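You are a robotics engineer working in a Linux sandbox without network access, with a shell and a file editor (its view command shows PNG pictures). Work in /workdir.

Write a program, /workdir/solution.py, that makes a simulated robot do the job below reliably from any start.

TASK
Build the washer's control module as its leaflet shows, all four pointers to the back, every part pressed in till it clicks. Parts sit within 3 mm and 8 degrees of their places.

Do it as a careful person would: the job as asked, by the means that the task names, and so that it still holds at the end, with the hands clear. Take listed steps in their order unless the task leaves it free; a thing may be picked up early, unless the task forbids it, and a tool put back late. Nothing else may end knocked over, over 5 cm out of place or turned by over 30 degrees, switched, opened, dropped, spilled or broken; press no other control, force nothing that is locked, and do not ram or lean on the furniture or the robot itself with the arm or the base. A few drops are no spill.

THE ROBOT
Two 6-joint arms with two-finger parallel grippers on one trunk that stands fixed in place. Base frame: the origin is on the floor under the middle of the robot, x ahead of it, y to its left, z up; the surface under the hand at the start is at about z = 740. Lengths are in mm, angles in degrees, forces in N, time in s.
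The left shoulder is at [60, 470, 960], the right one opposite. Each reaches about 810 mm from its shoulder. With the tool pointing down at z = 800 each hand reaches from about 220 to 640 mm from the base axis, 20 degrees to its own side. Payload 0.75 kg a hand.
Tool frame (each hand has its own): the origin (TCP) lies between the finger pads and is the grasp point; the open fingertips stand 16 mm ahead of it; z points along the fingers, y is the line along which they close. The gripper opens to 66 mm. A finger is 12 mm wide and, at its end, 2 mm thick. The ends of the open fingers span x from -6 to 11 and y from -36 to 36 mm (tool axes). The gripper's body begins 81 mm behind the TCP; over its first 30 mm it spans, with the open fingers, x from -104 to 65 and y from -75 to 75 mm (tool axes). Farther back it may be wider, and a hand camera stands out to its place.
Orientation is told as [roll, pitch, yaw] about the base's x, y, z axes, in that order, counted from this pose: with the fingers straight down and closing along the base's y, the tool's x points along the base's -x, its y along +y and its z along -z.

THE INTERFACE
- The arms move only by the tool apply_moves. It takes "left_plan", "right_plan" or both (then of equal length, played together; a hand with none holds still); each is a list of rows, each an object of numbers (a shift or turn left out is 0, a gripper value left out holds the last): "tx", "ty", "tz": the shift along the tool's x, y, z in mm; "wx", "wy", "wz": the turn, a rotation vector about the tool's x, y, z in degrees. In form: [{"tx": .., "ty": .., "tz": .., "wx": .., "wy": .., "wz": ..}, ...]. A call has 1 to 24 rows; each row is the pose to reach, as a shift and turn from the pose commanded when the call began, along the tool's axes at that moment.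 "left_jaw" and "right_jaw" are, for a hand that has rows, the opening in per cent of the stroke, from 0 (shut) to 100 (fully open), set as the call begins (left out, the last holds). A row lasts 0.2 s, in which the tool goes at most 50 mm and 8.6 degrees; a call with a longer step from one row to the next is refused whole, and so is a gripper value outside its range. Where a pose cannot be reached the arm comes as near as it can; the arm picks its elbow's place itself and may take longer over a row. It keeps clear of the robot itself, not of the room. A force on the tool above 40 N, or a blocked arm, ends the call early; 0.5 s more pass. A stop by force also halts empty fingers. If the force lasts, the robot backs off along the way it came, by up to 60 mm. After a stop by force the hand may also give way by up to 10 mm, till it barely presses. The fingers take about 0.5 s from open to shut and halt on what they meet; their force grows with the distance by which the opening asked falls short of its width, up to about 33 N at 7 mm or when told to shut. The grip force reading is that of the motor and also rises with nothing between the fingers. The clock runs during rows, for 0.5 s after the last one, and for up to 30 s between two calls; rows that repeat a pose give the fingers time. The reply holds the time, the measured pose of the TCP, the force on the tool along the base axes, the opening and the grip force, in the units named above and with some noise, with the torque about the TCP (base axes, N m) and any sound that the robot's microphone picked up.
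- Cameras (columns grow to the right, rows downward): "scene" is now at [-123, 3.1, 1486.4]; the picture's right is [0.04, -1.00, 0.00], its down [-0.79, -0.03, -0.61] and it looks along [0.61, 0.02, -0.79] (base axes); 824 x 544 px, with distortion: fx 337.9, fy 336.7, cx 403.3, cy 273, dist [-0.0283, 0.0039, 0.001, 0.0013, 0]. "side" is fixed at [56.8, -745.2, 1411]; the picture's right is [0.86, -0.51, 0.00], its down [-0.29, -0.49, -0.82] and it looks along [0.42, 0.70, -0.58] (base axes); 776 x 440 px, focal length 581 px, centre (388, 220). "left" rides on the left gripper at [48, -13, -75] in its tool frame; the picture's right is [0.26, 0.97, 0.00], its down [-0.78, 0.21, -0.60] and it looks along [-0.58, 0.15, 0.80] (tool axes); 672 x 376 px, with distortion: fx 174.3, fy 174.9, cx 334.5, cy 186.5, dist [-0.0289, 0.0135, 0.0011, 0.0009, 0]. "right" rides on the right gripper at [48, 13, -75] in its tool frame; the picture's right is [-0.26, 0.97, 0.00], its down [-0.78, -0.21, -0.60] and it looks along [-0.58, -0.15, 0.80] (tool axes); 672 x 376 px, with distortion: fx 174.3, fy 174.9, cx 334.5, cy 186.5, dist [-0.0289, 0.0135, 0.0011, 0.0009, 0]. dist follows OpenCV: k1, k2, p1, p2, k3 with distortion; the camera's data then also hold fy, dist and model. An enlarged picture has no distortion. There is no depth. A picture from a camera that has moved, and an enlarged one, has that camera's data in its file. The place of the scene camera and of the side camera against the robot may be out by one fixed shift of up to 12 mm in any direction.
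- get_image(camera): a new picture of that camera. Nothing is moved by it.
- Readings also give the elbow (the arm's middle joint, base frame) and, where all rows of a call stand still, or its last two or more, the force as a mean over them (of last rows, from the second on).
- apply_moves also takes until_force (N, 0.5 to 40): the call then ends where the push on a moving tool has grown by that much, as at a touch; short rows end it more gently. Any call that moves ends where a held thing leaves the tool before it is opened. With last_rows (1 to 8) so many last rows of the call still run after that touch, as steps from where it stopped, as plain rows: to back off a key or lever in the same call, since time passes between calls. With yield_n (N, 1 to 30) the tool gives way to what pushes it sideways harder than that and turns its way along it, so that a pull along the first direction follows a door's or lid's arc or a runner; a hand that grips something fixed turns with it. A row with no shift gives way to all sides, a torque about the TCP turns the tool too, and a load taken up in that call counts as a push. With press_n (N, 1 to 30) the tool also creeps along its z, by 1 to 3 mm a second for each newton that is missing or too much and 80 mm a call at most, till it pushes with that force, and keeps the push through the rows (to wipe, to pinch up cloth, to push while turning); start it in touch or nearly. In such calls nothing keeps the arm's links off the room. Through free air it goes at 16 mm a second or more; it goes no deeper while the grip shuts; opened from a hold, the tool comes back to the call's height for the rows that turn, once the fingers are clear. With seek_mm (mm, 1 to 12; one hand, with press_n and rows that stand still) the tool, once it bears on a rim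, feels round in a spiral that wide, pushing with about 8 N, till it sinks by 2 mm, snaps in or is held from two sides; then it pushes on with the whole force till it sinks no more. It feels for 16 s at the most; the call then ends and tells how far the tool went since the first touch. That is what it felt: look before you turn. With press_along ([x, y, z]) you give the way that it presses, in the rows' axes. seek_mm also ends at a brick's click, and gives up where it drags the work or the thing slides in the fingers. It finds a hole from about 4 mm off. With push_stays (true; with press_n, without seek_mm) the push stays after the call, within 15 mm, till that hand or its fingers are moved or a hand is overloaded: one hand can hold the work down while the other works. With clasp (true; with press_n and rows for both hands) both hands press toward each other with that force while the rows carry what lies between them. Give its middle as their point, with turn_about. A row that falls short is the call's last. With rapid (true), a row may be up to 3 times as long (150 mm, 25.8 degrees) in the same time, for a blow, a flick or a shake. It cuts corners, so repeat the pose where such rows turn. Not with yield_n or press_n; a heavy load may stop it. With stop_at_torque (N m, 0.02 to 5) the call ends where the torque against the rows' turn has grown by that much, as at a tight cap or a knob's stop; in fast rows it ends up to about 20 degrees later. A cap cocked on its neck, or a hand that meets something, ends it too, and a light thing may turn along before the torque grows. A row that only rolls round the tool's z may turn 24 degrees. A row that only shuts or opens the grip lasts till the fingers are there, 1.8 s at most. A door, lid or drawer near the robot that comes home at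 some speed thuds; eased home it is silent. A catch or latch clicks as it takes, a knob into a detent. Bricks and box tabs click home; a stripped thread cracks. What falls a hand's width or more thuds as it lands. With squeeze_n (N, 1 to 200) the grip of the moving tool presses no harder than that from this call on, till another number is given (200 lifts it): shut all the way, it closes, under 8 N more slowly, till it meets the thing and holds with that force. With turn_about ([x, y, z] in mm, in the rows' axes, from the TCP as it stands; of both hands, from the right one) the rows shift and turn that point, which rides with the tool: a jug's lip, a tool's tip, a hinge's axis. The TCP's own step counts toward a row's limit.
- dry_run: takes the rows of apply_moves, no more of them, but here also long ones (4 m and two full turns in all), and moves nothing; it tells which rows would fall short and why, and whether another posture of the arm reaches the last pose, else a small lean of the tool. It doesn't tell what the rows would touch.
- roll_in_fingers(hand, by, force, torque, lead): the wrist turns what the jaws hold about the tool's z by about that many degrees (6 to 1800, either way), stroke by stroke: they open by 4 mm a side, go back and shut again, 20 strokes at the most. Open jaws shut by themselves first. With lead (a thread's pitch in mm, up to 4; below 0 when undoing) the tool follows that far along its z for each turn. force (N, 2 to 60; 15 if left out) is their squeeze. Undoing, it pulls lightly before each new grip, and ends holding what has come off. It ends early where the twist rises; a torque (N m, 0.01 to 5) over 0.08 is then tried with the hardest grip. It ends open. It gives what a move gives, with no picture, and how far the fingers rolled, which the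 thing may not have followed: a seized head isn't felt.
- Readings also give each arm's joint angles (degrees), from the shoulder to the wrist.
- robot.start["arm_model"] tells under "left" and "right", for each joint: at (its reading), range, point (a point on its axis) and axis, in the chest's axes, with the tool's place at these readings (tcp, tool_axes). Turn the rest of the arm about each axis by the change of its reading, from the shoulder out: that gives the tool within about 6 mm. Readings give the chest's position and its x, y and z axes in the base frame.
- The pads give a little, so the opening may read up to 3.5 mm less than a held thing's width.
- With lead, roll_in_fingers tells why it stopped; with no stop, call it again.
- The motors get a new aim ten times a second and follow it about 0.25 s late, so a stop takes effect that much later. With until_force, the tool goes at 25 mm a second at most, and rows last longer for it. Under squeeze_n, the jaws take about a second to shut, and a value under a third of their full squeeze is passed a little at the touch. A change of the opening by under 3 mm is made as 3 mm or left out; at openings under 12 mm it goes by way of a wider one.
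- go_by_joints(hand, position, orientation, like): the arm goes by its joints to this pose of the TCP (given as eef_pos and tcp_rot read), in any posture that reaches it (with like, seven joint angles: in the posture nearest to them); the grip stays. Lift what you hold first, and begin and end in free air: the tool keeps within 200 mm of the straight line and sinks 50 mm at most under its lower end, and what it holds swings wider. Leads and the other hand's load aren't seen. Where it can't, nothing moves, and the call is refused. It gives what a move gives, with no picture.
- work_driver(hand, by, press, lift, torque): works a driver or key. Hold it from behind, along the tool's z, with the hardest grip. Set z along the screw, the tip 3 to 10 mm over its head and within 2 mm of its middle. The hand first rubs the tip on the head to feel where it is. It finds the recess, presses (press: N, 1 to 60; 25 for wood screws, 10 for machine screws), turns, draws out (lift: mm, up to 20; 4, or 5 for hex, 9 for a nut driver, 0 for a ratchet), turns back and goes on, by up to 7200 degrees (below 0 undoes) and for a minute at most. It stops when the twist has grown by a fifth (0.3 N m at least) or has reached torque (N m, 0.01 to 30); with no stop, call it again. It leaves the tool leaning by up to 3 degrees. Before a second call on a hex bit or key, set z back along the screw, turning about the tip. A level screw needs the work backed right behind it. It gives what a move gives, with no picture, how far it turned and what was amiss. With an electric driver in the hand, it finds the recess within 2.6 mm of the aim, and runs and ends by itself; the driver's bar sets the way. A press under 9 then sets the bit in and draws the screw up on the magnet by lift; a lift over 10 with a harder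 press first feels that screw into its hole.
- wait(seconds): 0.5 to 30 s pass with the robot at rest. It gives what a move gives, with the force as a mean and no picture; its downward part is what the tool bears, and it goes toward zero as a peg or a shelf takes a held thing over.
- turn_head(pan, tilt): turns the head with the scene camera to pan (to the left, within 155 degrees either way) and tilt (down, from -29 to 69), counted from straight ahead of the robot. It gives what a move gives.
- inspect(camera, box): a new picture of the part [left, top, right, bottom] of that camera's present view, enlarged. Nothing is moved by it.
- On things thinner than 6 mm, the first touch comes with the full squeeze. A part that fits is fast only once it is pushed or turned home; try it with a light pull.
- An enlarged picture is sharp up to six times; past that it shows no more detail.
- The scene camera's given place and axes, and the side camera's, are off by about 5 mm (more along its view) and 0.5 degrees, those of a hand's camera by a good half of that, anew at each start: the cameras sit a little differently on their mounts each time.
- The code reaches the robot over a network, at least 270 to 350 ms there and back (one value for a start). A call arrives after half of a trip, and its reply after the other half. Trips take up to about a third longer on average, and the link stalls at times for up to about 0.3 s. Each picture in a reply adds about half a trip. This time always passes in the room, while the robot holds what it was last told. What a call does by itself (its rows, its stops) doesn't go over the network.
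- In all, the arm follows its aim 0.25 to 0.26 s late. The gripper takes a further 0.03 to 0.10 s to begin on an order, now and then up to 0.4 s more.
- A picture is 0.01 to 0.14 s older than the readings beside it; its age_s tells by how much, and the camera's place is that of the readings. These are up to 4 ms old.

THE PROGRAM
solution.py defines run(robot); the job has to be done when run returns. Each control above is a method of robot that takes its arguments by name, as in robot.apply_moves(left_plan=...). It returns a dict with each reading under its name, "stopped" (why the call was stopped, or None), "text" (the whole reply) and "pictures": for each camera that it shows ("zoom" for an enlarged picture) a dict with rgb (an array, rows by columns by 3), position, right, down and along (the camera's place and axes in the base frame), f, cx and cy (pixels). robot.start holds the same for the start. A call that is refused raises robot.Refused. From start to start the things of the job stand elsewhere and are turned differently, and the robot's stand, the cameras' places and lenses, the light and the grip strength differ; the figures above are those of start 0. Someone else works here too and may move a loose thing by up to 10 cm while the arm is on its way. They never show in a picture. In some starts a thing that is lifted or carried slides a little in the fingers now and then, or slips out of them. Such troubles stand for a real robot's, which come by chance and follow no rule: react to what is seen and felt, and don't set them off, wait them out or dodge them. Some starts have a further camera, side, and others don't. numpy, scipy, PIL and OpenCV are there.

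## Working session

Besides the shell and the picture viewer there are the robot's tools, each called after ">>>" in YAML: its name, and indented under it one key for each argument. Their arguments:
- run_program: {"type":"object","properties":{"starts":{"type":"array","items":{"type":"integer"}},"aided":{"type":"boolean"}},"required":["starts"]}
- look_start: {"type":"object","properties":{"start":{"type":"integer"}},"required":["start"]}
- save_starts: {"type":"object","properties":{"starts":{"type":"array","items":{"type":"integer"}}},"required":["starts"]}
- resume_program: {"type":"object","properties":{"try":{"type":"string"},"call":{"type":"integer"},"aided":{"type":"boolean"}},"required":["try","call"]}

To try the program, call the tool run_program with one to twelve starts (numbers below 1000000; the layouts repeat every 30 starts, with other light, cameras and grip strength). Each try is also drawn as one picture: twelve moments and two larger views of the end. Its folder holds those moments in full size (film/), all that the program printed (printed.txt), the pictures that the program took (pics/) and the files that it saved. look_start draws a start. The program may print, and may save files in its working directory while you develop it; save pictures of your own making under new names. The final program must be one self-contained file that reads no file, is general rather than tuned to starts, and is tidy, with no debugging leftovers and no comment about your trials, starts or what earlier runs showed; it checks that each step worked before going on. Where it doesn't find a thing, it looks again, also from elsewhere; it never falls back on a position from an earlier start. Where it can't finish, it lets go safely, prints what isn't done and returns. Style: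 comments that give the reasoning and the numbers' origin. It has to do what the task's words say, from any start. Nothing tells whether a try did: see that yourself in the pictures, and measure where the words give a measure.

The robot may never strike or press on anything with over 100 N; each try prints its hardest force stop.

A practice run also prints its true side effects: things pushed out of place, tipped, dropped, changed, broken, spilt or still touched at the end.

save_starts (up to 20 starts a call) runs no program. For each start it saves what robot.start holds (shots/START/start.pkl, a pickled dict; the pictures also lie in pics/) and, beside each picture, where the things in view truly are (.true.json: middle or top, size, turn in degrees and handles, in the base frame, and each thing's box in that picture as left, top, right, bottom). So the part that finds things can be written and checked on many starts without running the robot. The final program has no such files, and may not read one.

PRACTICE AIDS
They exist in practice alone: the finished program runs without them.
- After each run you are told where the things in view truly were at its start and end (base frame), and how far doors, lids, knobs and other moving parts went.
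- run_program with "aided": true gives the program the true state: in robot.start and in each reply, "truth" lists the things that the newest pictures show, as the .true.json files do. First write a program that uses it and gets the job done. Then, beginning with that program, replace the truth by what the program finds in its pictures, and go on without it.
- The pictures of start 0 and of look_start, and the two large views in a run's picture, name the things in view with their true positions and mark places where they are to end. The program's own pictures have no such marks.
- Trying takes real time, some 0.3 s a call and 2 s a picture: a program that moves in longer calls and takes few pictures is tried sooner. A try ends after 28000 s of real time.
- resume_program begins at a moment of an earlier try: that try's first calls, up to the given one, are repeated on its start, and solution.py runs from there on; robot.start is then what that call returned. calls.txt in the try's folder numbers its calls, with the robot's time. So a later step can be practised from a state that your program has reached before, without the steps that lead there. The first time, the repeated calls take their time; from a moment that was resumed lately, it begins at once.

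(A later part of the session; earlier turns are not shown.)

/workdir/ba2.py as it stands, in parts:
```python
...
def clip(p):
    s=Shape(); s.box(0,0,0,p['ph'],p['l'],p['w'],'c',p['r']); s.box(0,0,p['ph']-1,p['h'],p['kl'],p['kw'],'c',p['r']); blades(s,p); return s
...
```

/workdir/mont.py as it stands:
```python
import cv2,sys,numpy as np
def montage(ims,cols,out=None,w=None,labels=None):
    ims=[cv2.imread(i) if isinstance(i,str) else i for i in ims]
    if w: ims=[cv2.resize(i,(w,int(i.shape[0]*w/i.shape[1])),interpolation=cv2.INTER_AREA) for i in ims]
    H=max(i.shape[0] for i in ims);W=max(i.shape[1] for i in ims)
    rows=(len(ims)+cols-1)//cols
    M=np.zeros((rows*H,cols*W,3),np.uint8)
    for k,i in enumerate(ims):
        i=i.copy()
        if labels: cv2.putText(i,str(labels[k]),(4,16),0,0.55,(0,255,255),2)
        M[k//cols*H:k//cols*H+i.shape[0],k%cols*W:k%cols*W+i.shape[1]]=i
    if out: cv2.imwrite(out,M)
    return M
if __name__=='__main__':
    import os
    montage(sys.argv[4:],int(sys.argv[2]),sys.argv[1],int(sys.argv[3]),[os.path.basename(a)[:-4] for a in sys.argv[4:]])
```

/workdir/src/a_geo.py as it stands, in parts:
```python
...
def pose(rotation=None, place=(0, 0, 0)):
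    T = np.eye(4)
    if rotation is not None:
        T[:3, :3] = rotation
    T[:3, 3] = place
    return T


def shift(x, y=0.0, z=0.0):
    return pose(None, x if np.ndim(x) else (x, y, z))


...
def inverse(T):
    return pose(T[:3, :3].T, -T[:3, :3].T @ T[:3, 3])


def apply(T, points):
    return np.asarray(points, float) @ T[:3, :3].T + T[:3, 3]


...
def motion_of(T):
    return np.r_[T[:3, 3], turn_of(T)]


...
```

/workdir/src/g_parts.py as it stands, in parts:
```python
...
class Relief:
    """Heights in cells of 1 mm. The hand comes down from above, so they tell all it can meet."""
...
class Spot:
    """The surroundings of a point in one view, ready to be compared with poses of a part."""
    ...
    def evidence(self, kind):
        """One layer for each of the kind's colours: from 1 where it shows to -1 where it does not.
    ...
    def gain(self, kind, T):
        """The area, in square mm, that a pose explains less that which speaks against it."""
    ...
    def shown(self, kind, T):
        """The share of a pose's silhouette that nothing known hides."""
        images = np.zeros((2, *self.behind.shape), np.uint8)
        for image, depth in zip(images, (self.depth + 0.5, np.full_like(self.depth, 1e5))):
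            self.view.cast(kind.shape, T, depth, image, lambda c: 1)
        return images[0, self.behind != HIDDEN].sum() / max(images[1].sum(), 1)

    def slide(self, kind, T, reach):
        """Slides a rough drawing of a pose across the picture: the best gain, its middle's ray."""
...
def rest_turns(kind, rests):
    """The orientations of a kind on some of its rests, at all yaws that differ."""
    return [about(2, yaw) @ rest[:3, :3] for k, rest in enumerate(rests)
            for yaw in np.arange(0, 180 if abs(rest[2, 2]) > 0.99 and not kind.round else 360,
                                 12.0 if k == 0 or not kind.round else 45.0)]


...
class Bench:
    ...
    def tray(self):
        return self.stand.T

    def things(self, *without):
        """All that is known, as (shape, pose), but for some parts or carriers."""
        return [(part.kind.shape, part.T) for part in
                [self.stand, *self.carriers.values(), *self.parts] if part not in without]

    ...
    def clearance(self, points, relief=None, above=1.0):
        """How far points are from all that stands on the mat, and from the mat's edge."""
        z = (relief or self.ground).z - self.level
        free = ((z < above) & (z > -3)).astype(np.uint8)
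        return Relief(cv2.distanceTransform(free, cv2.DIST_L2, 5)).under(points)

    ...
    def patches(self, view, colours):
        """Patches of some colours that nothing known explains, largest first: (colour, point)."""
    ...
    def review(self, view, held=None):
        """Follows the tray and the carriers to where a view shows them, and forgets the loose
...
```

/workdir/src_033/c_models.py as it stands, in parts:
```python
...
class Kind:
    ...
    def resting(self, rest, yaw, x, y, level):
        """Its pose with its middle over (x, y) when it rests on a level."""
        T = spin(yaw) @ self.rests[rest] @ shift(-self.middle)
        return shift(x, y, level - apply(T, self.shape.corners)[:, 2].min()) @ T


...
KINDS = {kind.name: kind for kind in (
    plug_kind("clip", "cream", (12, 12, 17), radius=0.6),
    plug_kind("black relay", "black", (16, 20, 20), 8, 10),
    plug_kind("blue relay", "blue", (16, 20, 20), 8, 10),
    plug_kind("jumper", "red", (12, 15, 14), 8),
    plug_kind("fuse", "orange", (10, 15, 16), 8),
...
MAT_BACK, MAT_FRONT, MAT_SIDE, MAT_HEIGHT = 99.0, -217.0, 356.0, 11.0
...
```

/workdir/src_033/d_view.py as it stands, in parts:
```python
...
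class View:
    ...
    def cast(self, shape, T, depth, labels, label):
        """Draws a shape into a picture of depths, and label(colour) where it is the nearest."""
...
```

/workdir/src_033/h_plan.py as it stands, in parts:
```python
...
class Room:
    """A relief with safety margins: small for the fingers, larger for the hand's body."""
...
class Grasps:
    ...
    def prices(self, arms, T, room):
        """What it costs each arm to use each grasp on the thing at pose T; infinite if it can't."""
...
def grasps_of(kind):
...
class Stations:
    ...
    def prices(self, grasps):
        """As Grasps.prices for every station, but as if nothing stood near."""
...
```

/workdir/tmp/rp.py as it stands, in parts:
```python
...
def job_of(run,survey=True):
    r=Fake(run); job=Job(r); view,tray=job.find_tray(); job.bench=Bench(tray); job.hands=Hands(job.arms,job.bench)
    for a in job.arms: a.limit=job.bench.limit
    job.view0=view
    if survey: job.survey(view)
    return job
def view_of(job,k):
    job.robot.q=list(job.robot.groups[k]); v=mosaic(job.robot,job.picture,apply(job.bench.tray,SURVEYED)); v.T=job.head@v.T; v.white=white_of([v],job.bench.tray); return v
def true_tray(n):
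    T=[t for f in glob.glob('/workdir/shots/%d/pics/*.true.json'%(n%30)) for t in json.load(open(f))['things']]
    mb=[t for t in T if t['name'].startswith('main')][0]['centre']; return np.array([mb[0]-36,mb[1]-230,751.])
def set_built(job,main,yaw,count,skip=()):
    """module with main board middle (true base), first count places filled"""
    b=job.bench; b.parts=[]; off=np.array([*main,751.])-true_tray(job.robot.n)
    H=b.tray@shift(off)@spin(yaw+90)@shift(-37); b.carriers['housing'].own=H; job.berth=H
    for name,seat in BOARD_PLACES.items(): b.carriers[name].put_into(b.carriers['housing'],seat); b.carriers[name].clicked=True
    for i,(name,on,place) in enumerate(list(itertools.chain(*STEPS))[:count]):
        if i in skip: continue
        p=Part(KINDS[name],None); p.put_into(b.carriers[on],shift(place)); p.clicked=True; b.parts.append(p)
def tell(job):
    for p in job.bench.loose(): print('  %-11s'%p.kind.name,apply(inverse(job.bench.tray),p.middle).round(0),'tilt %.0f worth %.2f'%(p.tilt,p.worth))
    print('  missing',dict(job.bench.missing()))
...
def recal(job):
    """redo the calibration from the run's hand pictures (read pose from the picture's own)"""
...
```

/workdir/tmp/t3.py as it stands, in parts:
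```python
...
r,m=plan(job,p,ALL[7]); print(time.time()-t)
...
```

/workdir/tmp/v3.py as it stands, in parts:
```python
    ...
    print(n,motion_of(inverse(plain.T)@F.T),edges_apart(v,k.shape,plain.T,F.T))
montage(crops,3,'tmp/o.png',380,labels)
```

```bash
cd /workdir; sed -n 268,283p src/h_plan.py; sed -n 1,112p src/j_job.py; cat tmp/rp.py; cat tmp/t2.py; cat tmp/t3.py
```

```text
                self.open_stations()
            first = self.table if hold is None else self.stations.prices(grasps)
            finish = self.finish()
            hopes = (start + grasps.costs + first).min((1, 2)) + self.worth(finish)
            hopes[self.stations.flat:] += np.inf if doubtful else 0
            # The table knows no neighbours, so the most hopeful stations are priced anew.
            for t in np.argsort(hopes)[:30]:
                if not hopes[t] < move.cost - 0.7:
                    break
                target = self.stations.targets[t]
                self.table[t] = self.grasps.prices(self.arms, target.T, self.room)
                there = self.table[t] if hold is None \
                    else grasps.prices(self.arms, target.T, self.room)
                move = min(move, grasps.cheapest(self.arms, start + there + self.worth(finish, t),
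                                                 target), key=lambda move: move.cost)
        return move._replace(grasp=turn @ move.grasp, target=move.target.turned(turn))


# ---------------------------------------------------------------------------------------------
# The job.
# ---------------------------------------------------------------------------------------------

PLACES = [[(name, "housing", seat[:3, 3]) for name, seat in BOARD_PLACES.items()], *STEPS]
MOST_TROUBLES = 80


def names_of(places):
    return ", ".join(name for name, _, _ in places)


def footprint(*poses, margin=0.0):
    """A relief of the ground that the housing covers on its way through some poses."""
    shape, ring = Shape(), rectangle(0, 0, 0, 144 + 2 * margin, 196 + 2 * margin)
    corners = np.vstack([apply(T, ring) for T in poses])
    shape.solid(np.r_[corners, corners + 50 * EZ], None)
    return Relief(0).add(shape, np.eye(4))


def swept(start, end):
    """The ground that the housing needs in order to slide, with 15 mm to spare but behind it."""
    return footprint(shift((end - start)[:3, 3].clip(-15, 15)) @ start, end, margin=15)


class Job:
    def __init__(self, robot):
        self.robot = robot
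        self.arms = [Arm(robot, name) for name in ("left", "right")]
        self.bench = self.hands = self.berth = None
        self.head = np.eye(4)  # the scene camera's true pose against its given one
        self.tables, self.troubles = {}, 0
        # A fit or a plan that finds nothing to work on ends in one of the arithmetical errors.
        self.mishaps = (Trouble, robot.Refused, ArithmeticError, LookupError, ValueError)

    # Looking

    def find_tray(self):
        """The scene camera's view of the tray, and its pose; the head turns until it shows."""
        for pan, tilt in ((0, 50), (15, 45), (-15, 45), (0, 60), (0, 38)):
            self.robot.turn_head(pan=pan, tilt=tilt)
            picture = self.robot.get_image(camera="scene")["pictures"]["scene"]
            tray = find_mat(View(picture))
            if tray is None:
                continue
            view = mosaic(self.robot, picture, apply(tray, SURVEYED))
            tray, share, _ = search(view, STAGE, tray, 60, (8, 8, 8, 0.7, 0.7, 2), (), (-1, 0, 1),
                                    (-12, 0, 12))
            if share > 0.6:
                # The tray lies level on the table; what the picture says else is the camera's error.
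                level = shift(*tray[:2, 3], TABLE_HEIGHT + MAT_HEIGHT) @ spin(heading(tray[:3, 0]))
                self.picture, self.head = picture, level @ inverse(tray)
                view.T = self.head @ view.T
                return view, level
        raise Trouble("the tray is not to be seen")

    def prepare(self):
        for arm in self.arms:
            arm.jump(park_pose(arm))
        view, tray = self.find_tray()
        self.bench = Bench(tray)
        self.hands = Hands(self.arms, self.bench)
        self.survey(view)
        stage = Shape().add(TRAY, np.eye(4))
        for carrier in self.bench.carriers.values():
            stage.add(carrier.kind.shape, inverse(tray) @ carrier.T)
        for arm in self.arms:
            arm.limit = self.bench.limit
            if cached_calibration(arm): continue  # DEV
            if not any(calibrate(arm, tray, stage) for _ in range(3)):
                raise Trouble(f"the {arm.name} arm cannot be calibrated")
            cache_calibration(arm)  # DEV
            self.hands.park()

    def survey(self, view=None):
        """Looks over the whole tray, with both arms out of the way."""
        bench, hold = self.bench, self.hands.hold
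        if view is None:
            self.hands.park()
            view = mosaic(self.robot, self.picture, apply(bench.tray, SURVEYED))
            view.T = self.head @ view.T
        view.white = white_of([view], bench.tray)
        if hold is not None:
            hold.part.own = hold.T
        bench.review(view, hold and hold.part)
        bench.discover(view)
        self.hands.stale = False
        dev_survey(self, view)  # DEV

    def sweep(self, name):
        """Looks for a missing part with the hands' cameras, behind and between things."""
        bench = self.bench
        for x, y, arm in itertools.product((110, -60, -190), (60, 280), self.arms):
            found = calibration_pose(arm, bench.tray, self.hands.height, (x, y), 30, 35, 180)
            if not bench.loose(name) and found is not None:
                self.hands.park(arm)
                arm.travel(arm.cleared(found[0], 0), self.hands.height, STROKE)
                view = arm.look(apply(bench.tray, (x, -arm.side * y, 0)), 260)
                bench.discover(view)
                dev_sweep(self, view)  # DEV
        if not bench.loose(name):  # what was taken for a mirage deserves another look
            bench.mirages.clear()
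            self.survey()

    def attempt(self, task, *arguments):
        """Does a task. After any trouble the hands go clear, and None is returned."""
        try:
            if self.hands.stale:
                self.survey()
            return task(*arguments)
"""offline rebuild of a FINAL run's state from its pics"""
import sys,json,time; sys.path.insert(0,'/workdir')
from core import *
cv2.setNumThreads(1)
for n in 'shot dev_survey dev_sweep dev_plan dev_hold dev_find dev_seat checkpoint'.split(): globals()[n]=lambda *a,**k:None
import core
for n in 'shot dev_survey dev_sweep dev_plan dev_hold dev_find dev_seat checkpoint'.split(): setattr(core,n,lambda *a,**k:None)
def pic(f):
    p=json.load(open(f[:-4]+'.json')); p['rgb']=cv2.imread(f)[...,::-1].copy(); p['file']=f
    for k in ('position','right','down','along'): p[k]=np.array(p[k])
    return p
class Fake:
    Refused=KeyError
    def __init__(s,run):
        s.run=run; s.n=int(run.split('start')[-1]); s.start=pickle.load(open('/workdir/shots/%d/start.pkl'%(s.n%30),'rb'))
        fs=sorted(glob.glob('/workdir/runs/%s/pics/*.png'%run),key=lambda f:int(os.path.basename(f).split('_')[0]))
        s.scene=[f for f in fs if f.endswith('scene.png')][1]; eye=json.load(open(s.scene[:-4]+'.json'))['position']
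        s.groups=[]; s.hand=[]; last=-9; z=[f for f in fs if f.endswith('zoom.png')]; sc=[]
        for f in z:
            j=json.load(open(f[:-4]+'.json'))
            (sc if np.linalg.norm(np.subtract(j['position'],eye))<5 else s.hand).append(f)
        num=lambda f:int(os.path.basename(f).split('_')[0]); k=1
        while num(sc[k])==num(sc[k-1])+1: k+=1
        s.groups=[sc[i:i+k] for i in range(0,len(sc),k)]; s.q=list(s.groups[0])
    def turn_head(s,**k): pass
    def get_image(s,camera): return {'pictures':{'scene':pic(s.scene)}}
    def inspect(s,camera,box): return {'pictures':{'zoom':pic(s.q.pop(0))}}
def job_of(run,survey=True):
    r=Fake(run); job=Job(r); view,tray=job.find_tray(); job.bench=Bench(tray); job.hands=Hands(job.arms,job.bench)
    for a in job.arms: a.limit=job.bench.limit
    job.view0=view
    if survey: job.survey(view)
    return job
def view_of(job,k):
    job.robot.q=list(job.robot.groups[k]); v=mosaic(job.robot,job.picture,apply(job.bench.tray,SURVEYED)); v.T=job.head@v.T; v.white=white_of([v],job.bench.tray); return v
def true_tray(n):
    T=[t for f in glob.glob('/workdir/shots/%d/pics/*.true.json'%(n%30)) for t in json.load(open(f))['things']]
    mb=[t for t in T if t['name'].startswith('main')][0]['centre']; return np.array([mb[0]-36,mb[1]-230,751.])
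def set_built(job,main,yaw,count,skip=()):
    """module with main board middle (true base), first count places filled"""
    b=job.bench; b.parts=[]; off=np.array([*main,751.])-true_tray(job.robot.n)
    H=b.tray@shift(off)@spin(yaw+90)@shift(-37); b.carriers['housing'].own=H; job.berth=H
    for name,seat in BOARD_PLACES.items(): b.carriers[name].put_into(b.carriers['housing'],seat); b.carriers[name].clicked=True
    for i,(name,on,place) in enumerate(list(itertools.chain(*STEPS))[:count]):
        if i in skip: continue
        p=Part(KINDS[name],None); p.put_into(b.carriers[on],shift(place)); p.clicked=True; b.parts.append(p)
def tell(job):
    for p in job.bench.loose(): print('  %-11s'%p.kind.name,apply(inverse(job.bench.tray),p.middle).round(0),'tilt %.0f worth %.2f'%(p.tilt,p.worth))
    print('  missing',dict(job.bench.missing()))
def plan(job,p,place):
    r=Route(job,p,job.goals(*place)); m=r.best(); g=rough_grasps(p); f=g.cheapest(job.arms,g.prices(job.arms,p.T,r.room))
    s=grasps_of(p.kind).prices(job.arms,p.T,r.room)
    print('  plan',p.kind.name,'starts',np.isfinite(s).sum(1),'ends',np.isfinite(r.ends).sum((0,2)),'best',m and ('%.1f'%m.cost,m.arm.name,bool(m.target.holder)),'rough %.1f'%f.cost); return r,m
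ALL=list(itertools.chain(*STEPS))
def recal(job):
    """redo the calibration from the run's hand pictures (read pose from the picture's own)"""
    r=job.robot; num=lambda f:int(os.path.basename(f).split('_')[0]); fn='/workdir/cache/recal_%s.pkl'%r.run
    if os.path.exists(fn):
        for a,d in zip(job.arms,pickle.load(open(fn,'rb'))): vars(a).update(d)
        return
    F=[f for f in r.hand if num(f)<num(r.groups[1][0])]; tray=job.bench.tray; stage=Shape().add(TRAY,np.eye(4))
    for c in job.bench.carriers.values(): stage.add(c.kind.shape,inverse(tray)@c.T)
    for a in job.arms:
        def look(point,size,a=a):
            v=View(pic(F.pop(0))); a.read=a.given_joints(v.T@inverse(a.camera)); v.read,v.opening,v.white=a.read,66,a.white; a.locate(v); return v
        a.look,a.travel=look,lambda *x:None
        print(calibrate(a,tray,stage),a.offsets,motion_of(inverse(shift(a.shoulder))@a.base@shift(a.shoulder))); del a.look,a.travel
    pickle.dump([{k:getattr(a,k) for k in ('offsets','base','mount','white')} for a in job.arms],open(fn,'wb'))
from rp import *
for run,main,yaw,count,skip,name,P in (('033_start21',(468,1),-88,16,(14,),'knob',(387,-362,749)),('033_start27',(515,105),-90,16,(14,),'knob',(604,-261,749)),('033_start28',(504,112),-90,16,(14,),'knob',(631,62,750))):
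    job=job_of(run,False); b=job.bench; b.review(job.view0); recal(job); set_built(job,main,yaw,count,skip); v=view_of(job,-1); b.review(v)
    p=apply(b.tray,np.array(P)-true_tray(job.robot.n)); k=KINDS[name]
    print(run,'tray',apply(inverse(b.tray),p))
    for c,q in b.patches(v,{k.colour}):
        f=b.identify([k],[v],q); print('  patch',apply(inverse(b.tray),q).round(),'%.2f'%f.worth,f.T is not None and (f.middle-p,round(f.tilt)))
    b.discover(v); tell(job)
    for q in b.loose(): plan(job,q,ALL[14]); b.forget(q)
    print(' sweep poses',[calibration_pose(arm,b.tray,job.hands.height,(x,y),30,35,180) is not None for x, y, arm in itertools.product((110, -60, -190), (60, 280), job.arms)])
    num=lambda f:int(os.path.basename(f).split('_')[0])
    for fn in [f for f in job.robot.hand if num(f)>num(job.robot.groups[-2][0])]:
        h=View(pic(fn)); a=job.arms[0]
        a=min(job.arms,key=lambda a:np.nan_to_num(abs(a.given_joints(h.T@inverse(a.camera))[3]),nan=999))
        h.read,h.opening,h.white=a.given_joints(h.T@inverse(a.camera)),66,a.white; a.locate(h)
        b.discover(h); print(' hand',num(fn),a.name,'aim',apply(inverse(b.tray),h.on_level(np.array([336,188.]),751)).round()); tell(job)
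        for q in b.loose(): b.forget(q)
from rp import *
job=job_of('033_start20',False); b=job.bench; b.review(job.view0); recal(job)
set_built(job,(465,4),-90,7)
for n,T,w in pickle.load(open('tmp/l20.pkl','rb')): b.parts.append(Part(KINDS[n],T,w))
p=b.loose('fuse')[0]; t=time.time()
r,m=plan(job,p,ALL[7]); print(time.time()-t)
S=r.stations; both=np.isfinite(r.table).any(2).all(1)&np.isfinite(r.extra)
print('both arms',both.sum(),collections.Counter(tuple(apply(inverse(b.tray)@S.poses[t],p.kind.middle).round()[:2].tolist()) for t in np.flatnonzero(both)))
f=r.finish(); print('finish',np.isfinite(f).sum(1),f.min(1))
```

```bash
cd /workdir; cat mk.sh; cat core.py | head -20; cat > tmp/t4.py <<'E'
from rp import *
run,main,yaw,count,skip,name,P=('033_start21',(468,1),-88,16,(14,),'knob',(387,-362,749))
job=job_of(run,False); b=job.bench; b.review(job.view0); recal(job); set_built(job,main,yaw,count,skip); v=view_of(job,-1); b.review(v)
p=apply(b.tray,np.array(P)-true_tray(job.robot.n)); k=KINDS[name]
print(apply(inverse(b.tray),p), k.area, k.middle)
ims=[]
for c,q in b.patches(v,{k.colour}):
    print(apply(inverse(b.tray),q))
    if np.linalg.norm(q-p)<30:
        s=Spot(v,q,b.things()); ev=s.evidence(k)[...,0]
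        print([ (round(s.slide(k,pose(R,q)@shift(-k.middle),26)[0])) for R in rest_turns(k,k.rests)][:40])
        T=k.resting(0,0,p[0],p[1],b.level-MAT_HEIGHT); print('true gain',s.gain(k,T),'shown',s.shown(k,T))
        im=np.zeros(s.behind.shape,np.uint8); s.view.cast(k.shape,T,s.depth+0.5,im,lambda c:255)
        ims=[s.view.rgb,np.dstack([((ev+1)*127).clip(0,255).astype(np.uint8)]*3),np.dstack([im]*3),np.dstack([(s.behind*17).astype(np.uint8)]*3)]
cv2.imwrite('tmp/o.png',cv2.resize(np.hstack(ims)[...,::-1],None,fx=3,fy=3,interpolation=cv2.INTER_NEAREST))
E
cd tmp; time python t4.py 2>&1 | tail -12; ls o.png; ls tmp 2>/dev/null
```

```text
#!/bin/bash
# experiment build: all src pieces + dev helpers + given experiment file
cat src/[a-y]_*.py xdev.py "$@" > solution.py; python -m py_compile solution.py
import glob,os,pickle
_here=os.path.dirname(os.path.abspath(__file__))
for _f in sorted(glob.glob(_here+'/src/[a-y]_*.py')):
    exec(compile(open(_f).read(),_f,'exec'))
np.set_printoptions(precision=2,suppress=True,linewidth=160)
from mont import montage
def load(f):
    p=pickle.load(open(f+'.pkl','rb')); p['rgb']=cv2.imread(f+'.png')[...,::-1].copy(); v=View(p); v.meta=p; v.name=os.path.basename(f); return v
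def loadv(f):
    f=f[:-3] if f.endswith('.vw') else f
    v=View.__new__(View); vars(v).update(pickle.load(open(f+'.vw','rb'))); v.rgb=cv2.imread(f+'.png')[...,::-1].copy()
    v.image=cv2.GaussianBlur(v.rgb.astype(np.float32),(0,0),0.8); v.name=os.path.basename(f)
    v.white=getattr(v,'white',np.full(3,200.))
    v.covers=[(fingers_shape(v.opening),v.tool,1.5)] if hasattr(v,'opening') else []
    return v
follows tray 0.97 [ 0.01 -0.02 -0.06 -0.01  0.01 -0.  ]
follows housing 0.95 [-0.3   0.    0.28  0.05  0.    0.04]
follows main board 0.89 [ 0.08  0.07  0.1   0.09 -0.03  0.1 ]
follows knob board 0.91 [ 0.14 -0.01 -0.08 -0.07  0.33 -0.09]
follows tray 0.96 [-0.33 -0.14 -0.06 -0.01  0.01 -0.  ]
follows housing 0.90 [ 0.09 -0.66  0.16  0.03 -0.14  0.39]
[-133. -382.   -2.] 459.6215012874667 [0.   0.   9.25]
[-137.38 -384.4     8.  ]
[-19, -8, -2, -3, -7, -18, -24, -26, -27, -28, -28, -29, -30, -33, -33, -33, -35, -35, -35, -32, -32, -33, -33, -33, -33, -30, -28, -28, -25, -23, -42, -42, -42, -42, -42, -42, -42, -42, -51, -9]
true gain 52.432735 shown 0.5389805097451275
[-104.15  -96.65    8.  ]
o.png
real	0m4.112s
user	0m3.951s
sys	0m0.309s
```

```bash
cd /workdir/tmp; sed -i "s#'tmp/o.png'#'/workdir/tmp/o.png'#" t4.py; python t4.py >/dev/null
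```

```text
(no output)
```

View /workdir/tmp/o.png

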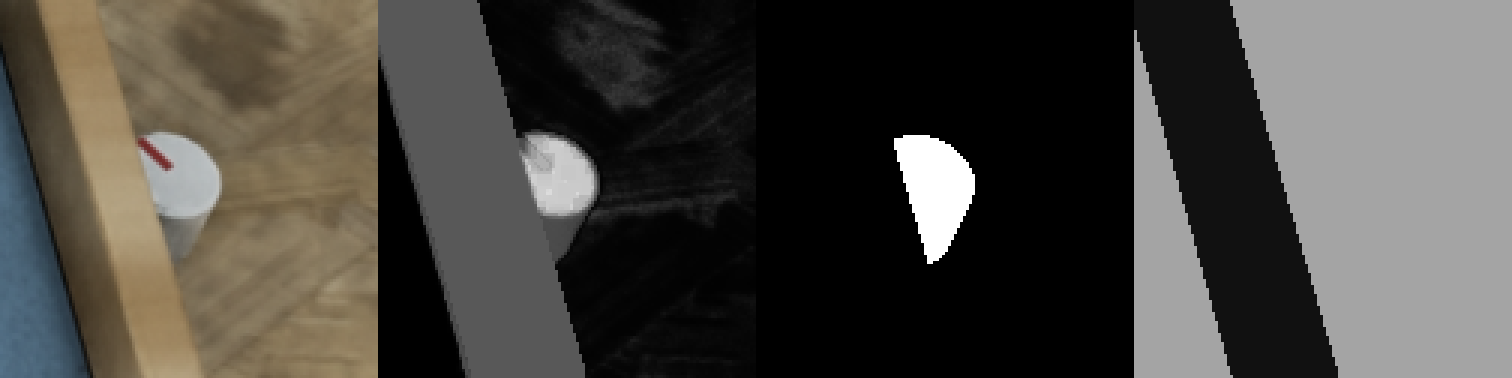

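```bash
cd /workdir; sed -n 1,248p src/c_models.py | grep -v '^\s*$' | sed -n 1,215p
```

```text
# ---------------------------------------------------------------------------------------------
# The things of the job. Their sizes were measured in close pictures; where they are is found anew
# in each run. Every thing has X to the back, Y to the left and Z up when it is built in.
# ---------------------------------------------------------------------------------------------
class Kind:
    """A kind of thing. Handles are the boxes on it, as (middle, size), that the fingers may take.
    A loose part's origin is the middle of the face that comes to rest on its seat."""
    def __init__(self, name, shape, handles, entry, pins=0.0, pitch=0.0, ups=(EZ,), round=False):
        self.name, self.shape, self.pins, self.pitch, self.round = name, shape, pins, pitch, round
        self.entry = entry  # how far above its seat it begins to engage
        self.turns = [np.eye(4), spin(180)] if pins else [np.eye(4)]  # these look and fit alike
        self.handles = [(np.array(middle, float), np.array(size, float)) for middle, size in handles]
        self.height = self.handles[0][0][2] + self.handles[0][1][2] / 2
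        self.middle = np.array([0, 0, self.height / 2])
        self.radius = np.linalg.norm(shape.corners - self.middle, axis=1).max()
        self.colours = list(dict.fromkeys(solid[2] for solid in shape.solids))
        self.colour = self.colours[0]
        edges = shape.edges[shape.edges[:, 13] == 0]
        self.probes = np.unique(np.round(np.vstack(  # points all over it, about 3 mm apart
            [np.linspace(e[0:3], e[3:6], int(np.linalg.norm(e[3:6] - e[0:3]) / 3) + 2)
             + e[12] * (e[6:9] + e[9:12]) * 0.8 for e in edges]), 1), axis=0)
        self.area = ConvexHull(shape.corners[shape.corners[:, 2] >= 0]).area / 4  # mean silhouette
        # The turns about its middle that leave its body looking the same and only move its pins.
        middle, size = self.handles[0]
        self.lookalikes = [shift(middle) @ pose(R) @ shift(-middle) for R in (
            rot(EX * 90), rot(EX * 180), rot(EX * 270), rot(EY * 90), rot(EY * 270))
            if pins and np.abs(np.abs(R @ size) - size).max() < 2.5]
        # How it can rest on a flat top, by the axis that then points up; the usual way first.
        # A plug may also stay tilted, on the tip of one blade and the edge beside that.
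        aslant = [unit((0, pins, (self.handles[0][1][1] - pitch - 0.5) / 2))] if pins else []
        self.rests, self.tilts = ([pose(Rotation.align_vectors([EZ], [up])[0].as_matrix())
                                   for up in axes] for axes in (ups, aslant))
    def resting(self, rest, yaw, x, y, level):
        """Its pose with its middle over (x, y) when it rests on a level."""
        T = spin(yaw) @ self.rests[rest] @ shift(-self.middle)
        return shift(x, y, level - apply(T, self.shape.corners)[:, 2].min()) @ T
def knob_kind(name, width, height=18.5):
    shape, r = Shape(), width / 2
    shape.cone(0, 0, 0, height - 1.2, r, r - 0.2, "white", 32, (0.3, 0.5))
    shape.cone(0, 0, height - 1.2, height, r - 0.2, r - 1.3, "white", 32, (0, 1))
    shape.box(0.475 * r, 0, height, height + 0.3, 0.83 * r, 2.2, "red")  # the pointer
    shape.cone(0, 0, -0.1, 0, 3.5, 3.5, "black", 8, weight=0)            # the hole for the shaft
    return Kind(name, shape, [((0, 0, height / 2), (width, width, height))], 14.3,
                ups=(EZ, -EZ, EX), round=True)
def plug_kind(name, colour, size, pins=7.0, pitch=7.0, radius=0.8):
    """A box on two blades."""
    shape, (length, width, height) = Shape(), size
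    foot, ups, blade = 0.0, [EX, EY, -EZ], (4.5 if pitch < 8 else 5.5)
    if name == "clip":  # its plate makes it lean when it lies
        foot, ups = 3.0, [unit((0, 1, -0.085)), unit((1, 0, -0.48)), -EZ]
        shape.box(0, 0, 0, foot, 26, 14, colour, radius)
    shape.box(0, 0, max(foot - 1, 0), height, length, width, colour, radius)
    if name == "display":  # it can stand on its blades, and its digits tell which face is the top
        ups.insert(0, EZ)
        shape.box(0, 0, height, height + 0.1, 9, 14, "red", weight=0)
    if name == "jumper":  # the loop on its top could pass for pins
        shape.wire(np.array([(0, y, height + z) for y, z in (
            (-3.5, 0), (-3.5, 3), (-2.5, 5.5), (0, 6.5), (2.5, 5.5), (3.5, 3), (3.5, 0))]), EX, 1.0)
    for y in (-pitch / 2, pitch / 2):
        neck, tip = rectangle(0, y, 2 - pins, blade, 1.2), rectangle(0, y, -pins, blade / 2, 0.5)
        shape.box(0, y, 2 - pins, 0, blade, 1.2, "brass", weight=0.5)
        shape.solid(np.r_[neck, tip], "brass")
        shape.outline(tip, -EZ, 0.5)
        for a, b in zip(neck, tip):
            shape.line(a, b, EX * np.sign(a[0]), EY * np.sign(a[1] - y), weight=0.5)
    handles = [((0, 0, (foot + height) / 2), (length, width, height - foot))]
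    if name == "clip":  # the pads may reach over the edges of its plate
        handles.append(((0, 0, foot / 2), (26, 14, 12)))
    return Kind(name, shape, handles, pins, pins, pitch, ups)
KINDS = {kind.name: kind for kind in (
    plug_kind("clip", "cream", (12, 12, 17), radius=0.6),
    plug_kind("black relay", "black", (16, 20, 20), 8, 10),
    plug_kind("blue relay", "blue", (16, 20, 20), 8, 10),
    plug_kind("jumper", "red", (12, 15, 14), 8),
    plug_kind("fuse", "orange", (10, 15, 16), 8),
    plug_kind("display", "black", (20, 28, 13), 8, 12),
    plug_kind("green key", "green", (13, 18, 11), radius=1.8),
    plug_kind("yellow key", "yellow", (13, 18, 11), radius=1.8),
    plug_kind("blue key", "blue", (13, 18, 11), radius=1.8),
    knob_kind("dial", 38),
    knob_kind("knob", 21))}
BOARD_THICKNESS = 1.7
RIB_TOP = 14.0  # the housing's origin is on the mat, a board's in the middle of its upper face
BOARD_PLACES = {"main board": shift(37, 0, RIB_TOP + BOARD_THICKNESS),
                "knob board": shift(-37, 0, RIB_TOP + BOARD_THICKNESS)}
# The leaflet's steps 3 to 7: the part, what carries its socket, and its seat on that.
STEPS = (
    (("clip", "housing", (0, 62, 16.1)), ("clip", "housing", (0, -62, 16.1))),
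    (("blue relay", "main board", (6, 30, 10.5)), ("blue relay", "main board", (6, -30, 10.5)),
     ("black relay", "main board", (6, 58, 10.5)), ("black relay", "main board", (6, -58, 10.5))),
    (("jumper", "main board", (-14, 78, 10.5)), ("fuse", "main board", (14, -78, 10.5))),
    (("green key", "knob board", (-14, -16, 9.5)), ("yellow key", "knob board", (-14, -44, 9.5)),
     ("blue key", "knob board", (-14, -72, 9.5)), ("display", "knob board", (2, 16, 10.5))),
    (("knob", "knob board", (13, -44, 6)), ("knob", "knob board", (13, -16, 6)),
     ("knob", "knob board", (13, -72, 6)), ("dial", "knob board", (2, 56, 6))))
SOCKET_WIDTHS = {"relay": 20, "display": 21, "key": 14.1, "jumper": 15, "fuse": 15, "clip": 15}
def add_sockets(shape, carrier, floor):
    for name, on, (x, y, top) in itertools.chain(*STEPS):
        kind = KINDS[name]
        if on == carrier and kind.round:
            shape.box(x, y, 0, 6, 13, 13, "grey", 0.3)
            shape.cone(x, y, 6, 19.1, 3, 3, "grey", 12, (0.5, 0.5))
            shape.cone(x, y, 19.1, 20.3, 3, 1.9, "grey", 12, (0, 1))
        elif on == carrier:
            width = SOCKET_WIDTHS[name.split()[-1]]
            shape.box(x, y, floor, top, width, width, "white" if name == "clip" else kind.colour)
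            for side in (-0.5, 0.5):
                shape.outline(rectangle(x, y + side * kind.pitch, top, width * 0.12 + 4.7, 1.7),
                              weight=0.4)
def housing_shape():
    shape, length, width, floor, rim, wall = Shape(), 144.2, 196.2, 6.2, 11.1, 3.1
    shape.box(0, 0, 0, floor, length - 1, width - 1, "white", weight=0)
    for side in (-1, 1):
        shape.box(side * (length - wall) / 2, 0, 0, rim, wall, width, "white", weight=0)
        shape.box(0, side * (width - wall) / 2, 0, rim, length, wall, "white", weight=0)
        shape.box(side * 37, 92, floor, rim + 0.05, 32, 5.9, "cream" if side > 0 else "green")
        for y in (-62, 0, 62):
            shape.box(side * 37, y, floor, RIB_TOP, 48, 6, "white")
    for z, inset, face, weight in ((rim, 0, EZ, 1), (3.4, 0, -EZ, 0.3),
                                   (rim, 2 * wall, EZ, 1), (floor, 2 * wall, -EZ, 0.5)):
        ring = rectangle(0, 0, z, length - inset, width - inset)
        for k, outward in enumerate((-EY, EX, EY, -EX)):
            shape.line(ring[k], ring[(k + 1) % 4], -outward if inset else outward, face,
                       weight=weight)
    for x, y in ((54, 80), (20, -80), (-54, 80), (-38, -84)):  # the posts for the boards' holes
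        shape.cone(x, y, floor, RIB_TOP, 4.5, 4.5, "white", 16, (0.3, 1))
        shape.cone(x, y, RIB_TOP, 19.8, 2.25, 2.25, "white", 10, (0, 0))
        shape.cone(x, y, 19.8, 22.6, 2.25, 0.3, "white", 10, (0, 0))
    add_sockets(shape, "housing", floor)
    return shape
def board_shape(name):
    shape, main = Shape(), name == "main board"
    shape.box(0, 0, -BOARD_THICKNESS, 0, 54, 176, "cream" if main else "green")
    for x, y in ((17, 80), (-17, -80)) if main else ((-17, 80), (-1, -84)):
        shape.outline(circle(x, y, 0, 2.6))
    add_sockets(shape, name, 0)
    if main:  # the transformer with its coil, and two capacitors
        shape.box(0, 0, 0, 22, 26, 22, "black", 0.4)
        shape.box(0, 0, 2.7, 19, 30.4, 12.3, "yellow", 1.5)
        for y in (-40, 40):
            shape.cone(-20.8, y, 0, 9.8, 4, 4, "blue", 12)
    return shape
# The tray's origin is on its mat, in the middle between the rails, where the housing lies.
MAT_BACK, MAT_FRONT, MAT_SIDE, MAT_HEIGHT = 99.0, -217.0, 356.0, 11.0
# The nests in which plugs can stand: the middle of the top, and the pitch of the blades that fit.
NESTS = [((x, y, 9.7 if pitch > 7 else 8.8), pitch) for x, row in (
    (-58.8, {315: 10, 260: 12, 205: 10, 150: 10}),
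    (-114.0, {315: 7, 260: 10, 205: 7, 150: 7, -150: 7, -205: 7, -260: 7, -315: 7}))
    for y, pitch in row.items()]
STAND_PLACES = {"main board": shift(36, 230, 10 + BOARD_THICKNESS),
                "knob board": shift(36, -230, 10 + BOARD_THICKNESS), "housing": shift(0.9)}
def tray_shape():
    shape, x, length = Shape(), (MAT_BACK + MAT_FRONT) / 2, MAT_BACK - MAT_FRONT
    shape.box(x, 0, -MAT_HEIGHT, 0, length + 4, 2 * MAT_SIDE + 4, "mat", weight=0)
    shape.outline(rectangle(x, 0, 0, length + 0.3, 2 * MAT_SIDE - 0.6))
    shape.box(-206, 286, 0, 0.1, 14.5, 120.5, "cream", weight=0)  # the label
    # Seen from the front, this strip along the back edge can hide what lies on the table behind it.
    shape.box(MAT_BACK - 2, 0, -1, 0.05, 8, 2 * MAT_SIDE, "grey", weight=0)
    for side in (-1, 1):
        shape.box(x, side * 364.1, -5, 19.8, length + 3, 12.8, "wood", 1.0)
        for y in (175, 285):
            shape.box(36, side * y, 0, 10, 60, 7.8, "wood")
    for (x, y, top), pitch in NESTS:
        length, width = 14.7 if pitch > 7 else 13.7, pitch + 11.1
        shape.box(x, y, 0, top, length, width, "wood", weight=0.6)
        shape.outline(rectangle(x, y, top, length - 8.2, width - 8.2), weight=0.6)
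    return shape
TRAY = tray_shape()
# The boards are taken by the transformer or a socket, the housing by a clip's socket or a rib.
CARRIERS = {kind.name: kind for kind in (
    Kind("housing", housing_shape(), [((0, y, 11.2), (15, 15, 9.8)) for y in (-62, 62)]
         + [((-50, y, 10.1), (22, 6, 7.8)) for y in (-62, 0, 62)], 0.0),
    Kind("main board", board_shape("main board"), [((0, 0, 11), (26, 22, 22))], 8.6),
    Kind("knob board", board_shape("knob board"), [((2, 16, 5.25), (21, 21, 10.5))]
         + [((-14, y, 4.75), (14.1, 14.1, 9.5)) for y in (-16, -44)], 8.6))}
TIP = np.array([3.0, 0.0, 15.5])  # the middle between the fingers' ends, in the tool's axes
TIP_WIDTH = 10.0
def finger_section(back, opening):
    """The corners of the finger on the +y side, so far back from its end."""
    x = (TIP[0] - TIP_WIDTH / 2 - 0.458 * back, TIP[0] + TIP_WIDTH / 2 + 0.25 * back)
    y = (opening / 2 + 0.08 * back, opening / 2 + 1.3 + 0.49 * back)
    return np.array([(x[i], y[j], TIP[2] - back) for i, j in ((0, 0), (1, 0), (1, 1), (0, 1))])
def fingers_shape(opening):
    shape = Shape()
    near, far, root = (finger_section(back, opening) for back in (0, 60, 0))
    root = far * (1, 1, 0) + (0, 0, -80)
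    for side in (-1, 1):
        for a, b in ((near, far), (far, root)):
            shape.solid(np.r_[a, b] * (1, side, 1), "black")
    return shape
# The boxes of the gripper's body: the fingers' rail, the hand camera, the block opposite to it.
HAND_BOXES = (((-38, -77, -102), (30, 77, -78)), ((44, -26, -91), (62, 26, -73)),
              ((-120, -24, -142), (-70, 24, -98)))
def hand_outline():
    """Points on the shut hand, densest at the fingertips, and which way each moves as it opens."""
    finger, body = [], []
    for back in (0, 2, 4.5, 7, 10, 13, 17, 22, 28, 35, 43, 52, 60):
        section = finger_section(back, 0)
        for a, b in zip(section, np.roll(section, -1, 0)):
            count = int(np.linalg.norm(b - a) / (3.4 + 0.16 * back)) + 1
            finger += list(a + np.arange(count)[:, None] / count * (b - a))
    for low, high in HAND_BOXES:
        xs, ys = (np.linspace(low[k], high[k], int((high[k] - low[k]) / 14) + 2) for k in (0, 1))
        body += [(x, y, high[2]) for x in xs[[0, -1]] for y in ys]
        body += [(x, y, high[2]) for x in xs[1:-1] for y in ys[[0, -1]]]
        body += [(x, y, low[2]) for x in xs[[0, -1]] for y in ys[[0, -1]]]
    sides = np.repeat([1.0, -1.0, 0.0], [len(finger), len(finger), len(body)])
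    return np.vstack([finger, np.multiply(finger, (1, -1, 1)), body]), sides
HAND_POINTS, HAND_SIDES = hand_outline()
def hand_points(opening):
    return HAND_POINTS + np.outer(HAND_SIDES, EY) * opening / 2
```

```bash
cd /workdir; ls runs/033_start20/ runs/033_start20/film | head -40; cd tmp; time python t3.py 2>&1 | tail -5
```

```text
runs/033_start20/:
calls.txt
film
film.png
pics
printed.txt
solution.py

runs/033_start20/film:
00_0s.png
01_98s.png
02_176s.png
03_354s.png
04_674s.png
05_1033s.png
06_1277s.png
07_1751s.png
08_2392s.png
09_3100s.png
10_3436s.png
11_3815s.png
Traceback (most recent call last):
  File "/workdir/tmp/t3.py", line 4, in <module>
    for n,T,w in pickle.load(open('tmp/l20.pkl','rb')): b.parts.append(Part(KINDS[n],T,w))
                             ~~~~^^^^^^^^^^^^^^^^^^^^
FileNotFoundError: [Errno 2] No such file or directory: 'tmp/l20.pkl'
real	0m3.325s
user	0m3.146s
sys	0m0.316s
```

```bash
cd /workdir; time PYTHONPATH=tmp python tmp/t3.py 2>&1 | tail -4
```

```text
    ~~~~^^^^^^^^^^^^^^^^^^^^^^^^^^^^^^^^^^^^
  File "/workdir/src/a_geo.py", line 5, in <module>
    import cv2
ModuleNotFoundError: No module named 'cv2'
real	0m0.039s
user	0m0.030s
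sys	0m0.011s
```

View /workdir/runs/033_start20/film/11_3815s.png

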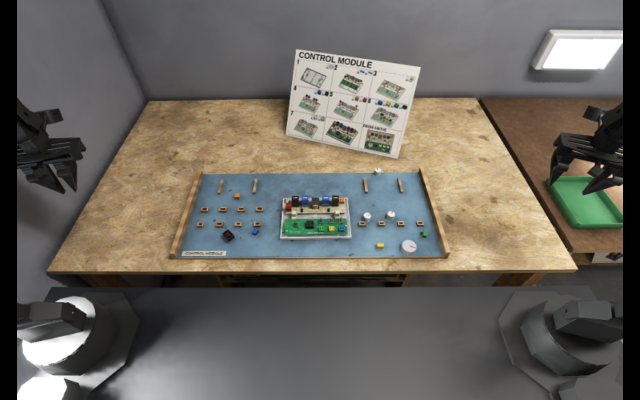

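```bash
cd /workdir; cat >> tmp/t3.py <<'E'
print(motion_of(inverse(b.tray)@job.berth), b.tray[:3,3]); tell(job)
k=p.kind; G=grasps_of(k); floor=Room(b,Relief(b.level))
for rest in range(len(k.rests)-1):
  print('rest',rest)
  for x in range(80,-200,-20):
    row=''
    for y in range(200,-201,-20):
        q=apply(b.tray,(x,y,0)); best=np.inf
        for yaw in range(0,180,45):
            pr=(G.prices(job.arms,k.resting(rest,yaw,q[0],q[1],b.level),floor)+G.costs).min(1); best=min(best,pr.max())
        air=b.clearance(q,r.room.relief)-k.radius
        row+=' %2s%s'%('%d'%best if best<99 else '..','*' if air>10 else '+' if air>4 else ' ')
    print('%4d'%x,row)
  break
E
time python tmp/t3.py 2>&1 | tail -32
```

```text
follows main board 0.92 [ 0.01  0.05  0.16  0.09 -0.06  0.06]
follows knob board 0.93 [ 0.09  0.02 -0.11 -0.03  0.25 -0.02]
  plan fuse starts [51  0] ends [  0 194] best None rough 3.8
2.959789514541626
both arms 0 Counter()
finish [  0 529] [ inf 0.03]
[-92. -16.   0.   0.   0.   0.] [518.36  11.92 751.  ]
  dial        [-196. -266.   10.] tilt 1 worth 1.30
  knob        [ -88. -235.   10.] tilt 0 worth 1.13
  knob        [  93. -220.   10.] tilt 0 worth 1.10
  knob        [ -93. -165.   10.] tilt 0 worth 1.07
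  display     [-158.  224.   15.] tilt 0 worth 0.97
  green key   [-151. -320.    6.] tilt 90 worth 1.03
  blue key    [-140.  153.    6.] tilt 90 worth 1.00
  fuse        [ -6. 226.   5.] tilt 90 worth 0.97
  yellow key  [-189. -191.    6.] tilt 90 worth 0.83
  missing {}
rest 0
  80  ..+ ..  ..  ..+ ..+ ..+ ..+ ..+ ..+ ..+ ..+ ..+ ..+ ..+ ..+ ..+ ..+ ..+ ..  ..  .. 
  60  ..+ ..  ..  ..* ..* ..* ..* ..* ..* ..* ..* ..* ..* ..* ..* ..* ..* ..* ..  ..  ..+
  40  ..+ ..  ..  ..* ..* ..* ..* ..* ..* ..* ..* ..* ..* ..* ..* ..* ..* ..* ..  ..  ..+
  20  ..+ ..  ..  ..* ..* ..* ..* ..* ..* ..* ..*  4*  4* ..* ..* ..* ..* ..* ..  ..  ..+
   0  ..+ ..  ..  ..* ..* ..*  6  ..  ..  ..   3   2   3   3  ..  ..  ..+ ..* ..  ..  ..+
 -20  ..* ..* ..* ..* ..*  6   3   3  ..   3   2   1   1   3   3  ..   3   4+ ..* ..* ..*
 -40  ..  ..  ..  ..  ..+  4   3   2   1   2   1   1   1   1   3   1   3   3+ ..* ..* ..*
 -60  ..  ..  ..  ..   5   3   2   2   1   1   1   1   1   1   1   1   2   3+  3+ ..+ ..*
 -80  ..  ..  ..  ..   3+  2   2   1   1   1   1   0   0   1   1   1   1   3   3  ..  ..+
-100  ..  ..  ..   5   3+  2   1   1   1   1   0   0   0   0   1   1   1   2   3   3  .. 
-120  ..  ..  ..   3   2+  2   1   1   1   0   0   0   0   0   0   1   1   1   3   3  .. 
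-140  ..  ..   5   3   2   1   1   1   0   0   0   0   0   0   0   1   1   1   2   3+  4 
-160  ..  ..+  4   2   2+  1   1   1   0   0   0   0   0   0   0   0   1   1+  1*  3+  3+
-180  ..  ..*  3*  2*  1*  1+  1   0   0   0   0   0   0   0   0   0   1   1*  1+  2   3 
real	0m13.343s
user	0m13.120s
sys	0m0.312s
```

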